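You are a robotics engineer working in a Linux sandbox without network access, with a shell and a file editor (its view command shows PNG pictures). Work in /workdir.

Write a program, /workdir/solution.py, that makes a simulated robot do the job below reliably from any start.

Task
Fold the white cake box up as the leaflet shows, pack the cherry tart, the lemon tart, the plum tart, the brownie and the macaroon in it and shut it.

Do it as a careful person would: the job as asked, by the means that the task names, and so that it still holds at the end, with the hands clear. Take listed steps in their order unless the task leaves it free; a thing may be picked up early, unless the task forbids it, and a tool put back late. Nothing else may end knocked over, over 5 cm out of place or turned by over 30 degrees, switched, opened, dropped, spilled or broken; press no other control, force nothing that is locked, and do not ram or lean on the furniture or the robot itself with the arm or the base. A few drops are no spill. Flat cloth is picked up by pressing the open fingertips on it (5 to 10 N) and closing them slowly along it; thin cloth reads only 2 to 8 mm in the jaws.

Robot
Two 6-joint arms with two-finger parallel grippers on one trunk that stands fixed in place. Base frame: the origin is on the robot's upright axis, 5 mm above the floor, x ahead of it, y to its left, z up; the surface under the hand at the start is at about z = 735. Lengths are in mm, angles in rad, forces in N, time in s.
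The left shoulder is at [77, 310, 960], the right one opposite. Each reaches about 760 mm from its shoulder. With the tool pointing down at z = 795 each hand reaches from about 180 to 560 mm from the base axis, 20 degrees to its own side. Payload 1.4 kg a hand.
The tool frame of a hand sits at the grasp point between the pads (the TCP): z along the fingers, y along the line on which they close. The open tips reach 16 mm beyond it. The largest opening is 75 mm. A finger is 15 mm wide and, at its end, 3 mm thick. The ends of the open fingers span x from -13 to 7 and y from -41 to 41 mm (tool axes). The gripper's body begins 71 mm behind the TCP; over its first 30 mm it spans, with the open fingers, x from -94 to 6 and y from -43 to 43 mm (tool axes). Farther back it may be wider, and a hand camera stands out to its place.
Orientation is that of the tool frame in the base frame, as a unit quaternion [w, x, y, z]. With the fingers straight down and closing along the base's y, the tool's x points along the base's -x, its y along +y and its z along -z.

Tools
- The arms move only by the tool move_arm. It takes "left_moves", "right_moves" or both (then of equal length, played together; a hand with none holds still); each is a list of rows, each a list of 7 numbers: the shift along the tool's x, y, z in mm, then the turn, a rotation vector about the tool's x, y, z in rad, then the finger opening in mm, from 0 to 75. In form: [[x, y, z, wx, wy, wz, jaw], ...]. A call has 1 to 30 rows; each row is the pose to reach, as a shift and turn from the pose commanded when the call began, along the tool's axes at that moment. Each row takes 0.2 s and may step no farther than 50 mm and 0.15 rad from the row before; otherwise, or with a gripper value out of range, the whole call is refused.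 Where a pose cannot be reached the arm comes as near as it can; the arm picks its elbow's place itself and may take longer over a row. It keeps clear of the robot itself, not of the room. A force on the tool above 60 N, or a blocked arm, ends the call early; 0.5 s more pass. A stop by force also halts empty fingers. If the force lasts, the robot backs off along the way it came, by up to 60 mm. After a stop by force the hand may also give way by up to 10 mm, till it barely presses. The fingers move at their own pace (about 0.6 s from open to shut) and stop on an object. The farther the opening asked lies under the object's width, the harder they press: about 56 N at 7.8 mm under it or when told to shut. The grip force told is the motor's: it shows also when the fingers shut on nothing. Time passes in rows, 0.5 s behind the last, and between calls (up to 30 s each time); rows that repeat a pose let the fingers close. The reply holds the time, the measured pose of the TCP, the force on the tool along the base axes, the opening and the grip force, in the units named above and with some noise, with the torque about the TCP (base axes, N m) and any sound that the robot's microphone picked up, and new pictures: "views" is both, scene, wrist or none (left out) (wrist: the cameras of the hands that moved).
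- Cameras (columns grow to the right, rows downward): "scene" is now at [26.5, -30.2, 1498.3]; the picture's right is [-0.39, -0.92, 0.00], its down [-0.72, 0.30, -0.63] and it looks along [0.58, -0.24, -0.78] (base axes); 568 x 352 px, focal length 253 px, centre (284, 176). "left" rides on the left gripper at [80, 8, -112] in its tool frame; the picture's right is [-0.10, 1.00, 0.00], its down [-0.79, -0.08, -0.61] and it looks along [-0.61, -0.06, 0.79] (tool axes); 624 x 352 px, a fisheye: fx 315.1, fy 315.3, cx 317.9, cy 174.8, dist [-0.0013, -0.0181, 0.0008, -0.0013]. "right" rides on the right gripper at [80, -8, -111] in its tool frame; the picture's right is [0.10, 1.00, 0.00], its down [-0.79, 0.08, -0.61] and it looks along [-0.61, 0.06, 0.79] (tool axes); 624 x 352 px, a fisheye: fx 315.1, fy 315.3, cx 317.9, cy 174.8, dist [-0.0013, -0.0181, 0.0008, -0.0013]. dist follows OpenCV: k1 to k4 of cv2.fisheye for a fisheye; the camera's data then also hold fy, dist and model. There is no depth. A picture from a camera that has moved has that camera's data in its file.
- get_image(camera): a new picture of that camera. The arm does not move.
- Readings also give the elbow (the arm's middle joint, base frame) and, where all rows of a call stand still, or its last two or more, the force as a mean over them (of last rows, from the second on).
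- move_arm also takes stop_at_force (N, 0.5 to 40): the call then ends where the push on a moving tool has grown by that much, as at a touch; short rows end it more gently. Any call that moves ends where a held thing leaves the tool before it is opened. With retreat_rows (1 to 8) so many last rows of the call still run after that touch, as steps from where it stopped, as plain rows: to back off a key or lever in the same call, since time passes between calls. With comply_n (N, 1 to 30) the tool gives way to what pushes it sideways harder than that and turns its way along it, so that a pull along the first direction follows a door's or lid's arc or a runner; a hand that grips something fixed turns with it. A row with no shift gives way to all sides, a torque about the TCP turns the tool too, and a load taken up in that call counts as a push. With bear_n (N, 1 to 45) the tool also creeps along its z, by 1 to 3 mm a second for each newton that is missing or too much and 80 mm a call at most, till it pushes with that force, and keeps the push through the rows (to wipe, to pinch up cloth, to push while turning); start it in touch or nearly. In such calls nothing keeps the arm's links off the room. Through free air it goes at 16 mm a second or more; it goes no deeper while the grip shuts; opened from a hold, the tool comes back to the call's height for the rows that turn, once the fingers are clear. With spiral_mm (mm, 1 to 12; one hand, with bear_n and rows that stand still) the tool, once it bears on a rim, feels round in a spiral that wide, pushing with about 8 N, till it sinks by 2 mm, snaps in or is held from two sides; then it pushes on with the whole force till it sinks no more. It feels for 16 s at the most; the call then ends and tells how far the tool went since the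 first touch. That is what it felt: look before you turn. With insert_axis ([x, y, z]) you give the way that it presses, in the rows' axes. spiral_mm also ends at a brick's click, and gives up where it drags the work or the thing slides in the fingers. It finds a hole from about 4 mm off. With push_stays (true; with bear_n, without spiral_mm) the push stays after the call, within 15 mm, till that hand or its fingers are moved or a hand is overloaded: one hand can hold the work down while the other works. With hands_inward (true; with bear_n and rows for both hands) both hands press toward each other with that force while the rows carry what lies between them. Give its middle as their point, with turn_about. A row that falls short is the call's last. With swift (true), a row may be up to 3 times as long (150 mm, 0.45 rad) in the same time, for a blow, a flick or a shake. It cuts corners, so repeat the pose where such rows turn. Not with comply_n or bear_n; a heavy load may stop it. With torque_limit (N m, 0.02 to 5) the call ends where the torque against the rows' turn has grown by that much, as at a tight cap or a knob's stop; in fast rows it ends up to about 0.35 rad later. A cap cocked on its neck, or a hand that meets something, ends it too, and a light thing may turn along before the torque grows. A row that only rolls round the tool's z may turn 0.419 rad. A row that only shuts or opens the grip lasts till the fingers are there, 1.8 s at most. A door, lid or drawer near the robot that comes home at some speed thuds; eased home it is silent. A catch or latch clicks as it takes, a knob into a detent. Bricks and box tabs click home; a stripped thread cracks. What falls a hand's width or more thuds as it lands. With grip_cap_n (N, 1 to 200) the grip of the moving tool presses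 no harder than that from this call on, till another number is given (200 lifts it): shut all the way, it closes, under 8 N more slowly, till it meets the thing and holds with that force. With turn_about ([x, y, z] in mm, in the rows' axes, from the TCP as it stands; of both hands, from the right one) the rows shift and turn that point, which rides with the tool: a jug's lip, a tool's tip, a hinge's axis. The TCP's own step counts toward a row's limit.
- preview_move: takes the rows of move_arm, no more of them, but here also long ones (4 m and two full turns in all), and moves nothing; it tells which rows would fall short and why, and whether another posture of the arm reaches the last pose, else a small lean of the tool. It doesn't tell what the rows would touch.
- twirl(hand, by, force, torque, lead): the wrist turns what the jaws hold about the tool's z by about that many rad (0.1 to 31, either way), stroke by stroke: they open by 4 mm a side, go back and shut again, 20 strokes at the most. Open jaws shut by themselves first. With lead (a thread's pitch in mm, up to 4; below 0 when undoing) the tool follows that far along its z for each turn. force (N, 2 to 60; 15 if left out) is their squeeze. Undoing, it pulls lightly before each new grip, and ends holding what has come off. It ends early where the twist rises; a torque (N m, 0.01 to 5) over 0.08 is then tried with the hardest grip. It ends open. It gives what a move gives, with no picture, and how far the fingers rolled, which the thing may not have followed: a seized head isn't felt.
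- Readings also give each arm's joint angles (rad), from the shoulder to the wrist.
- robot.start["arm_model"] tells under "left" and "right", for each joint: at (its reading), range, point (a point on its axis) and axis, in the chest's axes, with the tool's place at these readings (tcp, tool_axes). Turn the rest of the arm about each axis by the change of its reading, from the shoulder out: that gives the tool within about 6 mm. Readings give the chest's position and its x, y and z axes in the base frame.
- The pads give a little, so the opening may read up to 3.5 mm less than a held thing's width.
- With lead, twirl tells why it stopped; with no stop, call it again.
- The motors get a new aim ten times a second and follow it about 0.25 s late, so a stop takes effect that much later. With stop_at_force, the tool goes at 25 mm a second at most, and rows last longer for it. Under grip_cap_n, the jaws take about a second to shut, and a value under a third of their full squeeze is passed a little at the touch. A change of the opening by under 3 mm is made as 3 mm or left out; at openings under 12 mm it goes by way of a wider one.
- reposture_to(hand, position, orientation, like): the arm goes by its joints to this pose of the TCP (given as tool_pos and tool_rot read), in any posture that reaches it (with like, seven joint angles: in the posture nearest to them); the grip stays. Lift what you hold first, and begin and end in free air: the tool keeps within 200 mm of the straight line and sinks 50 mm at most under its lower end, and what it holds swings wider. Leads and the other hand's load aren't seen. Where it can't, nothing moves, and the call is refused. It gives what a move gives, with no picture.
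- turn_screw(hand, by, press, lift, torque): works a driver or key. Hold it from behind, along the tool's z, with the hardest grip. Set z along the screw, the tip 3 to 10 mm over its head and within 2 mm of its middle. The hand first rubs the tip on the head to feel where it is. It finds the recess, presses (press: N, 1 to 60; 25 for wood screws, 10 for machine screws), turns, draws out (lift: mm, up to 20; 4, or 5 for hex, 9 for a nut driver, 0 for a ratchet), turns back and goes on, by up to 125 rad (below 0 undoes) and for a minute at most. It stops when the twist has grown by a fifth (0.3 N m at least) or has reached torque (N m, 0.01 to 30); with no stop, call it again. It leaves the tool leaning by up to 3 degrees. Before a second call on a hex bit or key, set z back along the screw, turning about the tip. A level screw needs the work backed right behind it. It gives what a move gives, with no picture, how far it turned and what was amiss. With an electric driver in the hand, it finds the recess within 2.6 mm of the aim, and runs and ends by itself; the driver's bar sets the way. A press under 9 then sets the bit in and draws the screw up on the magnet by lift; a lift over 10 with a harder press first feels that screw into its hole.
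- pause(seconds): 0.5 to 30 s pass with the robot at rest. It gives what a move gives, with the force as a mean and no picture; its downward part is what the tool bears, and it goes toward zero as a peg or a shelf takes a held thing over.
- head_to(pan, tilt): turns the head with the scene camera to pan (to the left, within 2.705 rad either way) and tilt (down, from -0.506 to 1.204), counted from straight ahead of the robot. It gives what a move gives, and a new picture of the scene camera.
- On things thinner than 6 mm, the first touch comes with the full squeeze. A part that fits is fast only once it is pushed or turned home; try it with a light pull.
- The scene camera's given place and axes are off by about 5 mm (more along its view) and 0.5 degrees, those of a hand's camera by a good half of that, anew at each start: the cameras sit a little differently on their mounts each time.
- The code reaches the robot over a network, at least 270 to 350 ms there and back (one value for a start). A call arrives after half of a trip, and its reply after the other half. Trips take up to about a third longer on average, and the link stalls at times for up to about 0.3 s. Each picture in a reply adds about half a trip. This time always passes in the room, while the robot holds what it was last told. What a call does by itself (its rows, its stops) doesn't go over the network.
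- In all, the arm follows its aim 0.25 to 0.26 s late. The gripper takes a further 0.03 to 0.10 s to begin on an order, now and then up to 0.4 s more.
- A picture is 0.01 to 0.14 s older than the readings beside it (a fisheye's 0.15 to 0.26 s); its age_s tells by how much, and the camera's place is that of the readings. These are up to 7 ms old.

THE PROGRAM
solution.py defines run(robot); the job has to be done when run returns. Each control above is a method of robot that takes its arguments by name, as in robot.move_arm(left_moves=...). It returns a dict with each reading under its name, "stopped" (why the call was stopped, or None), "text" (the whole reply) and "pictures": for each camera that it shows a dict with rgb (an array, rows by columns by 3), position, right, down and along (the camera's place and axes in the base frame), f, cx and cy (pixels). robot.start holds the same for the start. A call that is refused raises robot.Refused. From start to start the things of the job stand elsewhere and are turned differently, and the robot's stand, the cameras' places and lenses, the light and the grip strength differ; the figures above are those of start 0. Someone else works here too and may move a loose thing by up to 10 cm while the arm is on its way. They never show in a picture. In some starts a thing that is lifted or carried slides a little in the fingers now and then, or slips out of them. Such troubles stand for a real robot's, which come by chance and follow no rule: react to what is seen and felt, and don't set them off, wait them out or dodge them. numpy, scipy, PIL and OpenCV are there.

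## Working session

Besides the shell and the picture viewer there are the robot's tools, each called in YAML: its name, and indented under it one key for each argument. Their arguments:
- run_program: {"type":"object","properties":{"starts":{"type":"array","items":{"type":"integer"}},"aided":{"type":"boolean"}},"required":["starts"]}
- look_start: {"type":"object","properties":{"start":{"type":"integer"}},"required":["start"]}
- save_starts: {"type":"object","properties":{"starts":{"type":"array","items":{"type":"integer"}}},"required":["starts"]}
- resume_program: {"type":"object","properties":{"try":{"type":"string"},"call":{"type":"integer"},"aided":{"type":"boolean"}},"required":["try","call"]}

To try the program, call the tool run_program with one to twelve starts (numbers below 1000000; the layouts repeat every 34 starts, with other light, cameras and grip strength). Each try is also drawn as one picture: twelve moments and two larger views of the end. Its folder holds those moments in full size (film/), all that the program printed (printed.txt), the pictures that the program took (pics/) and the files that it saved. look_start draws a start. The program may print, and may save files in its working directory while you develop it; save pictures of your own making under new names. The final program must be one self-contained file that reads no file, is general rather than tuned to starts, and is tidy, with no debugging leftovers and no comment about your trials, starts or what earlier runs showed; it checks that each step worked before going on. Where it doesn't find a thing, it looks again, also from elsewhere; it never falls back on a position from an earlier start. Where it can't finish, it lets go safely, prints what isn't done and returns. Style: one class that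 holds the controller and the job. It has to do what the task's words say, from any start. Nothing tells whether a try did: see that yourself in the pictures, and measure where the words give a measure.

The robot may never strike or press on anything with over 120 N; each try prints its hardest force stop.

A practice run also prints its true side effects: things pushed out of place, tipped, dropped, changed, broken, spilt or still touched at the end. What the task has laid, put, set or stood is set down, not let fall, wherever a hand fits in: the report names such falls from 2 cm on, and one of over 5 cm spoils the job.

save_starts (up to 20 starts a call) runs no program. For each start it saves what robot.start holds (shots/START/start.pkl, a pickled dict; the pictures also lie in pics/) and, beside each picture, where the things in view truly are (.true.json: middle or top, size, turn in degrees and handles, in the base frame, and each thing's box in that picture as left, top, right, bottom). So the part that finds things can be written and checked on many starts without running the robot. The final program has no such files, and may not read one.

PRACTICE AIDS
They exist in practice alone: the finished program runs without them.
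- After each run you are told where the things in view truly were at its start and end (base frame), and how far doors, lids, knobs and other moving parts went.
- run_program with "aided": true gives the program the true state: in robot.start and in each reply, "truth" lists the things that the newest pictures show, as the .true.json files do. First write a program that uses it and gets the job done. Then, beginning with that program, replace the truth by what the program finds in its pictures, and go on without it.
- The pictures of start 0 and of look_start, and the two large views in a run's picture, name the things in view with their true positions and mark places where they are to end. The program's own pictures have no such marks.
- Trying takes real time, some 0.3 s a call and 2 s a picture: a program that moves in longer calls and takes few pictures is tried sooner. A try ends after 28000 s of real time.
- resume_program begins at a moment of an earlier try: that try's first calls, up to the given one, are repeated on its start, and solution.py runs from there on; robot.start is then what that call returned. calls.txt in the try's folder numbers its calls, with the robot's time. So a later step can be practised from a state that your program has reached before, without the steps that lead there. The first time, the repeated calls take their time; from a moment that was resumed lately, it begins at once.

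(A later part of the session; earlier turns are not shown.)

```bash
cd /workdir && python3 - <<'P'
import glob,os
d='runs/192_start195'
pics={}
for p in sorted(glob.glob(d+'/pics/*.png')): 
    b=os.path.basename(p); pics.setdefault(b.split('_')[0],[]).append(b.split('_')[1][0])
print(list(pics.items())[-42:])
L=[l.split() for l in open(d+'/calls.txt') if l.split()[0].isdigit()]
print(' '.join(f"{b[0]}:{b[3][0]}{float(b[1])-float(a[1]):.1f}" for a,b in zip(L[205:],L[206:])))
P
cat dev/pv.py; cat dev/inside.py; ls runs/192_start195/pics | tail -3; cat runs/192_start195/pics/$(ls runs/192_start195/pics | grep json | tail -1)
```

```text
[('225', ['l', 's']), ('227', ['r', 's']), ('230', ['r', 's']), ('235', ['r', 's']), ('238', ['r', 's']), ('240', ['s']), ('241', ['l']), ('242', ['l']), ('247', ['l', 's']), ('249', ['l']), ('252', ['s']), ('253', ['l']), ('254', ['l']), ('260', ['l', 's']), ('262', ['l']), ('264', ['s']), ('265', ['l']), ('268', ['s']), ('269', ['r', 's']), ('271', ['s']), ('272', ['l']), ('273', ['l']), ('283', ['l', 's']), ('285', ['l']), ('288', ['s']), ('289', ['l']), ('290', ['l']), ('296', ['l', 's']), ('298', ['l']), ('300', ['s']), ('301', ['l']), ('302', ['l']), ('309', ['l', 's']), ('311', ['l']), ('313', ['s']), ('314', ['l', 's']), ('318', ['l', 's']), ('320', ['l', 's']), ('321', ['l', 's']), ('325', ['l', 's']), ('326', ['l', 'r', 's']), ('329', ['s'])]
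207:m7.0 208:m3.0 209:m3.9 210:m5.8 211:m8.4 212:m4.5 213:m2.8 214:m7.2 215:m2.7 216:m6.8 217:m2.9 218:m4.9 219:m4.4 220:m3.6 221:m2.6 222:m5.4 223:g0.3 224:m7.2 225:m1.7 226:m1.3 227:m1.8 228:m1.1 229:m5.0 230:m5.4 231:m5.0 232:m3.2 233:m7.2 234:m1.4 235:g0.3 236:m7.8 237:m1.8 238:m1.3 239:m1.4 240:m1.2 241:m1.3 242:m4.4 243:m4.2 244:m3.1 245:m3.2 246:m7.0 247:g0.3 248:m7.1 249:m2.0 250:m4.0 251:g0.3 252:m6.7 253:m6.7 254:g0.4 255:m7.6 256:m1.9 257:m1.4 258:m1.6 259:m4.4 260:m1.2 261:m4.5 262:m1.2 263:m4.4 264:m1.2 265:m4.4 266:m5.4 267:m5.1 268:m3.2 269:m7.2 270:m1.0 271:g0.3 272:m7.8 273:m5.2 274:m1.6 275:m1.5 276:m1.2 277:m1.2 278:m5.1 279:m5.5 280:m3.6 281:m3.2 282:m8.1 283:g0.4 284:m8.0 285:m2.6 286:m2.3 287:m1.4 288:m2.2 289:m1.6 290:m1.2 291:m1.8 292:m5.4 293:m3.1 294:m3.2 295:m7.1 296:m4.6 297:m7.3 298:m2.6 299:m6.9 300:m3.4 301:m3.0 302:m3.3 303:m2.0 304:m2.2 305:m2.8 306:m2.4 307:m2.0 308:m5.1 309:m6.2 310:m13.0 311:m3.4 312:g0.3
"""pv.py cols scale run_start:168s:170l ... : saved pictures of a try"""
import sys,cv2,numpy as np
ims=[];k=float(sys.argv[2]);c=int(sys.argv[1])
for a in sys.argv[3:]:
    run,*ps=a.split(':')
    for p in ps:
        im=cv2.imread(f"/workdir/runs/{run.replace('_','_start')}/pics/{int(p[:-1]):03d}_{dict(s='scene',l='left',r='right')[p[-1]]}.png")
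        im=cv2.resize(im,(int(624*k),int(352*k)),interpolation=cv2.INTER_CUBIC); cv2.putText(im,run[-3:]+' '+p,(4,16),0,.5,(0,255,255),1); ims.append(im)
while len(ims)%c: ims.append(0*ims[0])
cv2.imwrite('/tmp/a.png',np.vstack([np.hstack(ims[i:i+c]) for i in range(0,len(ims),c)]))
"""inside.py run: the head's view of the box when the shutting begins"""
import sys,glob,cv2,numpy as np,re,json
ims=[]
for d in sorted(glob.glob(f'/workdir/runs/{sys.argv[1]}_start*')):
    P={}
    for f in glob.glob(d+'/pics/*.png'):
        n,c=re.search(r'(\d+)_(\w+)\.png',f).groups(); P.setdefault(int(n),{})[c]=f
    last=max(n for n in P if 'scene' not in P[n]); n=min([n for n in P if n>last] or [last]); f=P[n].get('scene') or list(P[n].values())[0]; a=cv2.imread(f)
    b=a.astype(int); y=cv2.blur(((b[...,2]-b[...,0]>50)&(b[...,1]>1.9*b[...,0])&(b[...,1]>.72*b[...,2])).astype(np.float32),(7,7)); y[:,:120]=0; y[260:]=0; y[:,400:]=0
    v,u=np.unravel_index(y.argmax(),y.shape); a=cv2.getRectSubPix(a,(120,120),(float(u),float(v+15)))
    a=cv2.resize(a,(300,300),interpolation=cv2.INTER_CUBIC); cv2.putText(a,d[-3:],(4,20),0,.7,(0,255,255),2); ims.append(a)
while len(ims)%6: ims.append(0*ims[0])
cv2.imwrite('/tmp/a.png',np.vstack([np.hstack(ims[i:i+6]) for i in range(0,len(ims),6)]))
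326_scene.png
329_scene.json
329_scene.png
{"position": [24.7, -10.8, 1489.6], "right": [-0.1512, -0.9885, 0.0], "down": [-0.8327, 0.1274, -0.5388], "along": [0.5326, -0.0815, -0.8424], "f": 224.5, "cx": 284.0, "cy": 176.0, "age_s": 0.049}
```

```bash
cd /workdir && python3 dev/pv.py 3 0.9 192_195:264s:265l:272l:273l:289l:290l:296l:298l:311l
```

```text
(no output)
```

View /tmp/a.png

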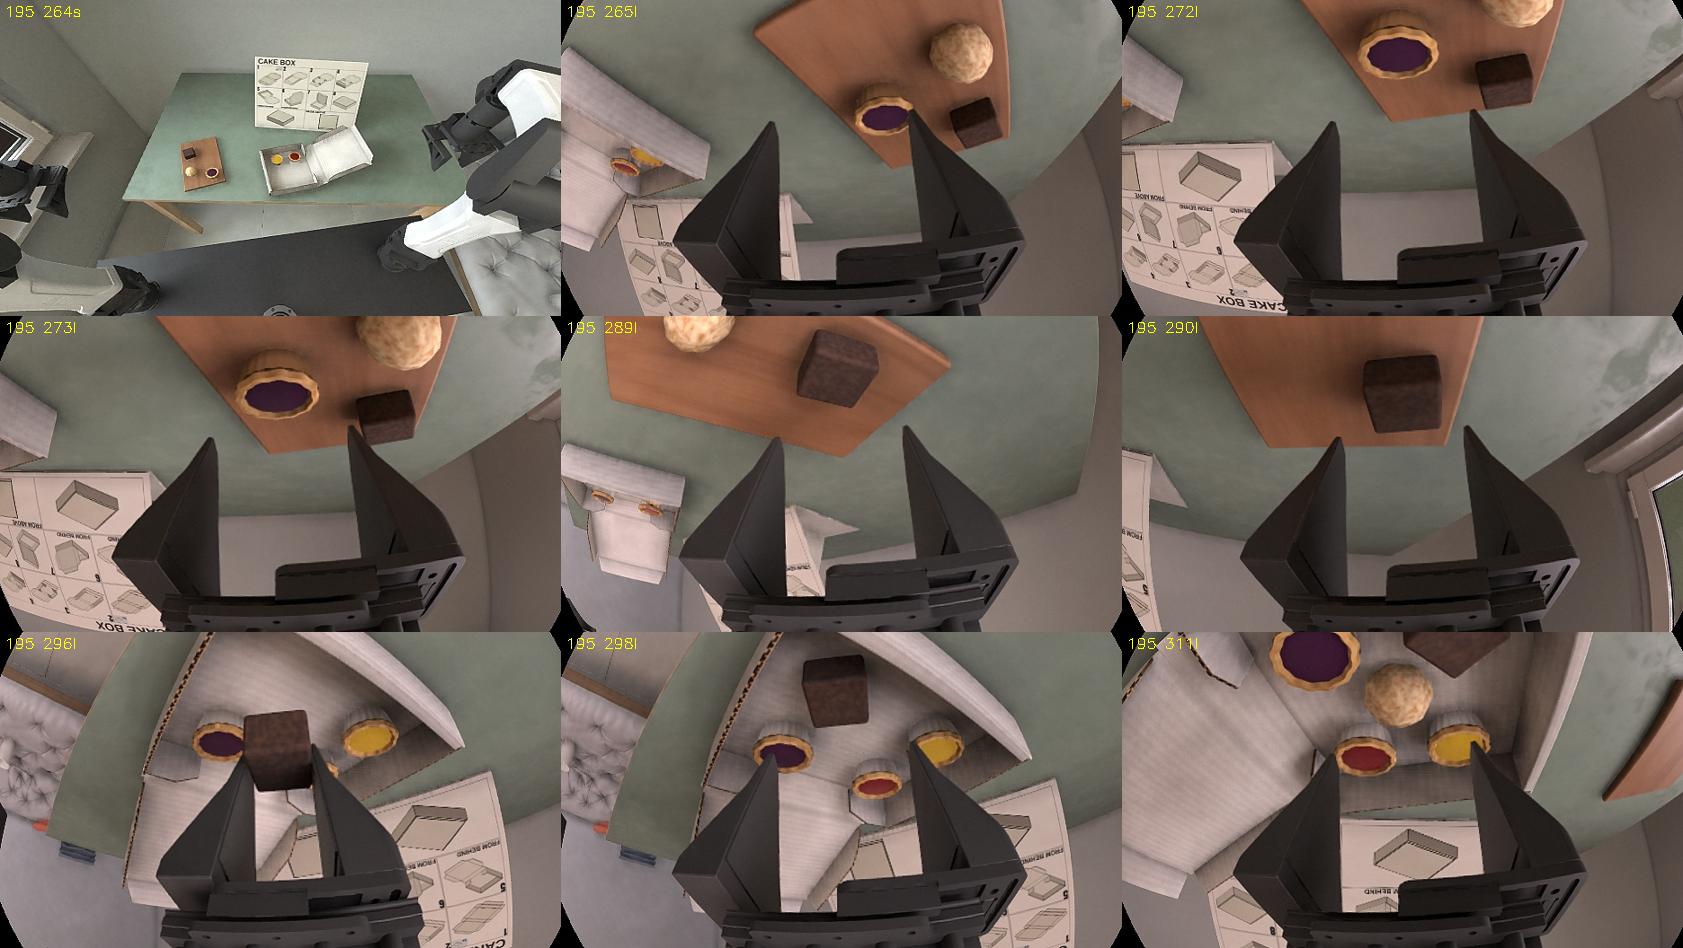

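```bash
cd /workdir && python3 - <<'P'
import cv2,numpy as np,glob,os
d='runs/192_start195/pics/'
ims=[cv2.resize(cv2.imread(d+f'{n}_scene.png')[140:230,250:340],(400,400),interpolation=cv2.INTER_CUBIC) for n in (300,313,318,320)]
b=[cv2.resize(cv2.imread(d+f'{n}_left.png')[0:250,170:420],(400,400),interpolation=cv2.INTER_CUBIC) for n in (296,298,309,311)]
cv2.imwrite('/tmp/a.png',np.vstack([np.hstack(ims),np.hstack(b)]))
# closing durations in all final runs: the call before the carry
for d in sorted(glob.glob('runs/18[35]_start*')+glob.glob('runs/192_*')):
    L=[l.split() for l in open(d+'/calls.txt') if l.split()[0].isdigit()]
    T=[(b[3][0],float(b[1])-float(a[1])) for a,b in zip(L,L[1:])]
    out=[f'{T[i][1]:.1f}' for i in range(200,len(T)-1) if 3.9<T[i][1]<6 and T[i-1][1]<1.9 and T[i-2][1]<2.3 and T[i-1][0]=='m' and T[i-2][0]=='m' and any(t[0]=='g' for t in T[i-9:i])]
    print(d[-3:],*out,end=' | ')
P
```

```text
171 4.4 4.5 4.4 4.4 | 172 4.4 4.2 4.5 4.3 | 173 4.3 4.5 4.5 5.0 4.6 | 174 4.3 4.3 4.8 4.4 4.9 | 175 4.5 4.6 4.5 4.7 | 176 4.7 4.5 4.6 4.2 | 177 5.0 4.5 4.5 | 178 4.5 4.9 4.4 4.4 | 179 4.5 4.4 4.4 4.8 | 180 4.4 4.4 4.7 4.4 5.5 | 181 4.5 4.5 5.0 4.6 | 182 4.7 4.6 4.5 4.5 | 183 4.5 4.5 4.4 4.4 | 184 | 185 4.4 5.0 4.4 4.4 | 186 4.4 4.4 4.4 4.4 | 187 4.4 4.5 4.3 4.4 | 188 4.4 4.4 4.5 4.4 | 189 4.7 4.7 4.6 4.6 4.4 | 190 4.6 4.5 4.7 4.5 | 191 4.5 4.6 4.5 4.5 | 192 4.7 4.5 4.7 4.7 4.5 | 193 4.7 4.4 4.6 4.5 | 194 4.7 4.5 4.7 4.6 | 195 5.0 4.4 4.4 5.1 5.4 | 196 4.4 4.3 4.7 4.6 4.4 | 197 4.4 4.5 4.4 4.5 | 198 4.4 4.7 4.5 4.4 | 
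```

View /tmp/a.png

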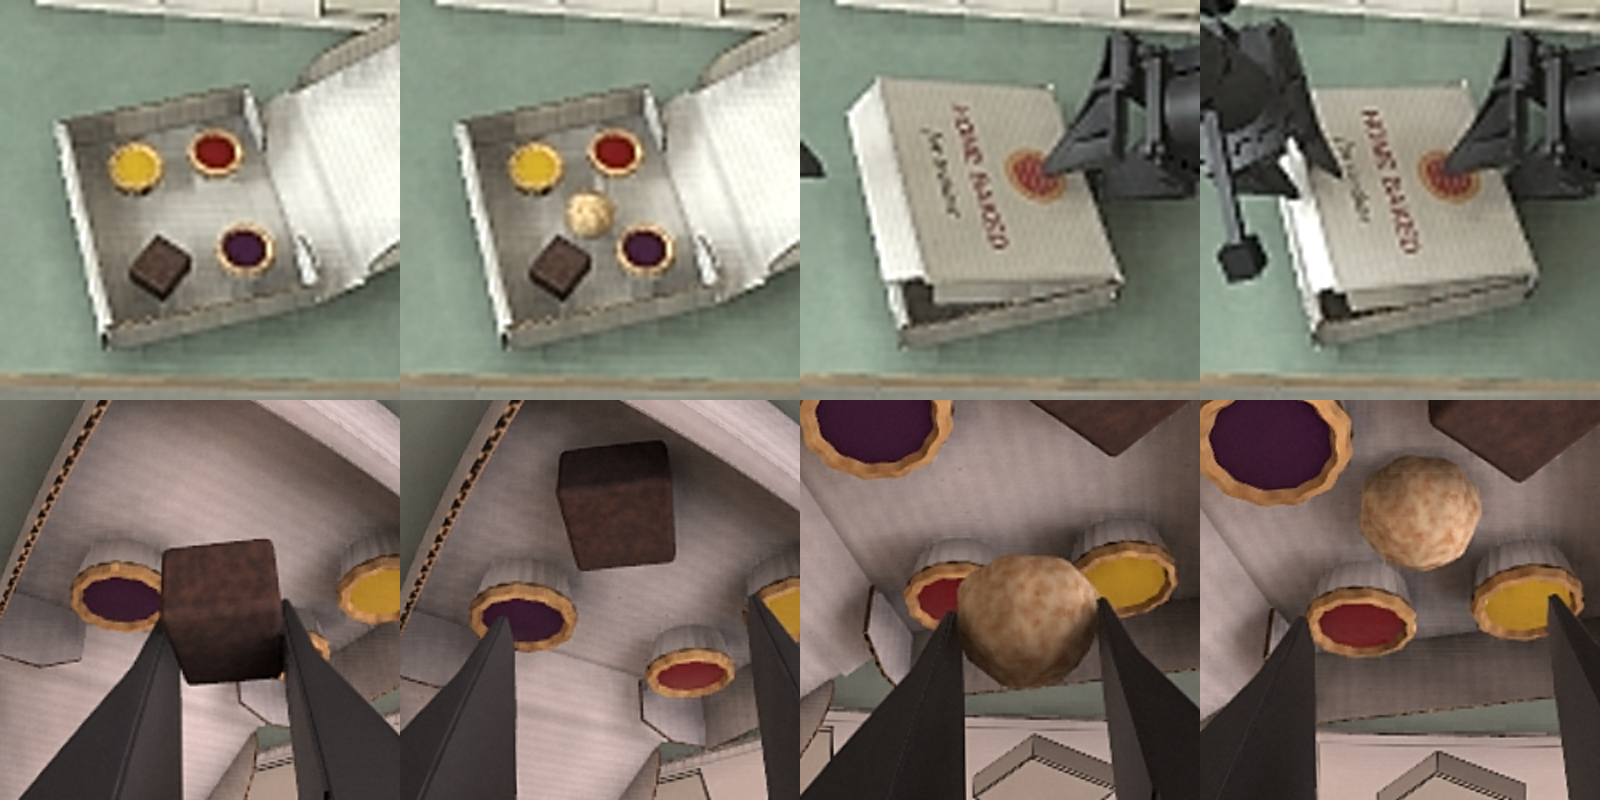

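```bash
cd /workdir && python3 dev/ends.py 192 && cp /tmp/a.png /tmp/b.png && python3 dev/inside.py 192 && python3 - <<'P'
import cv2,numpy as np,glob,os
a,b=cv2.imread('/tmp/a.png'),cv2.imread('/tmp/b.png'); print(a.shape,b.shape)
a=a[:,:1200]; a=cv2.resize(a,(b.shape[1],int(a.shape[0]*b.shape[1]/a.shape[1])))
cv2.imwrite('/tmp/a.png',np.vstack([b,a]))
d='runs/192_start197'
pics={}
for p in sorted(glob.glob(d+'/pics/*.png')): 
    b=os.path.basename(p); pics.setdefault(b.split('_')[0],[]).append(b.split('_')[1][0])
print(' '.join(k+''.join(v) for k,v in list(pics.items())[:50]))
L=[l.split() for l in open(d+'/calls.txt') if l.split()[0].isdigit()]
print(' '.join(f"{b[0]}:{b[3][0]}{float(b[1])-float(a[1]):.1f}" for a,b in zip(L[45:110],L[46:110])))
P
```

```text
400 640
(300, 1800, 3) (300, 1920, 3)
000lrs 003s 004rs 005rs 008ls 009ls 010ls 021ls 032ls 036ls 040ls 044ls 048ls 049ls 056ls 060ls 064ls 068ls 071ls 074ls 075ls 077rs 079rs 086rs 089rs 092ls 094rs 096rs 097lrs 106s 107rs 110ls 115rs 117ls 119ls 123ls 125rs 127rs 131rs 140rs 142rs 144rs 146rs 149rs 151rs 153rs 155rs 156rs 159rs 160rs
47:m1.1 48:m3.6 49:m7.5 50:m2.5 51:m3.6 52:m7.6 53:m2.3 54:m3.6 55:m7.6 56:m2.3 57:m3.9 58:m7.6 59:m2.0 60:m3.7 61:m5.4 62:m4.0 63:m6.4 64:m7.6 65:m4.0 66:m8.1 67:m2.7 68:m4.6 69:m18.3 70:m2.8 71:m4.8 72:m4.7 73:m2.6 74:m7.2 75:m6.9 76:m1.3 77:m3.9 78:m6.9 79:m7.5 80:m1.3 81:m5.3 82:m7.3 83:m1.0 84:r1.2 85:m1.0 86:m6.9 87:r1.0 88:m1.1 89:g0.3 90:m4.4 91:m4.9 92:m6.9 93:m1.8 94:m3.9 95:m2.7 96:m6.9 97:m1.7 98:m5.3 99:m4.3 100:m6.3 101:m7.6 102:m4.5 103:m7.9 104:m2.1 105:m4.8 106:m6.4 107:m3.8 108:m6.9 109:m8.0 110:m4.1
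```

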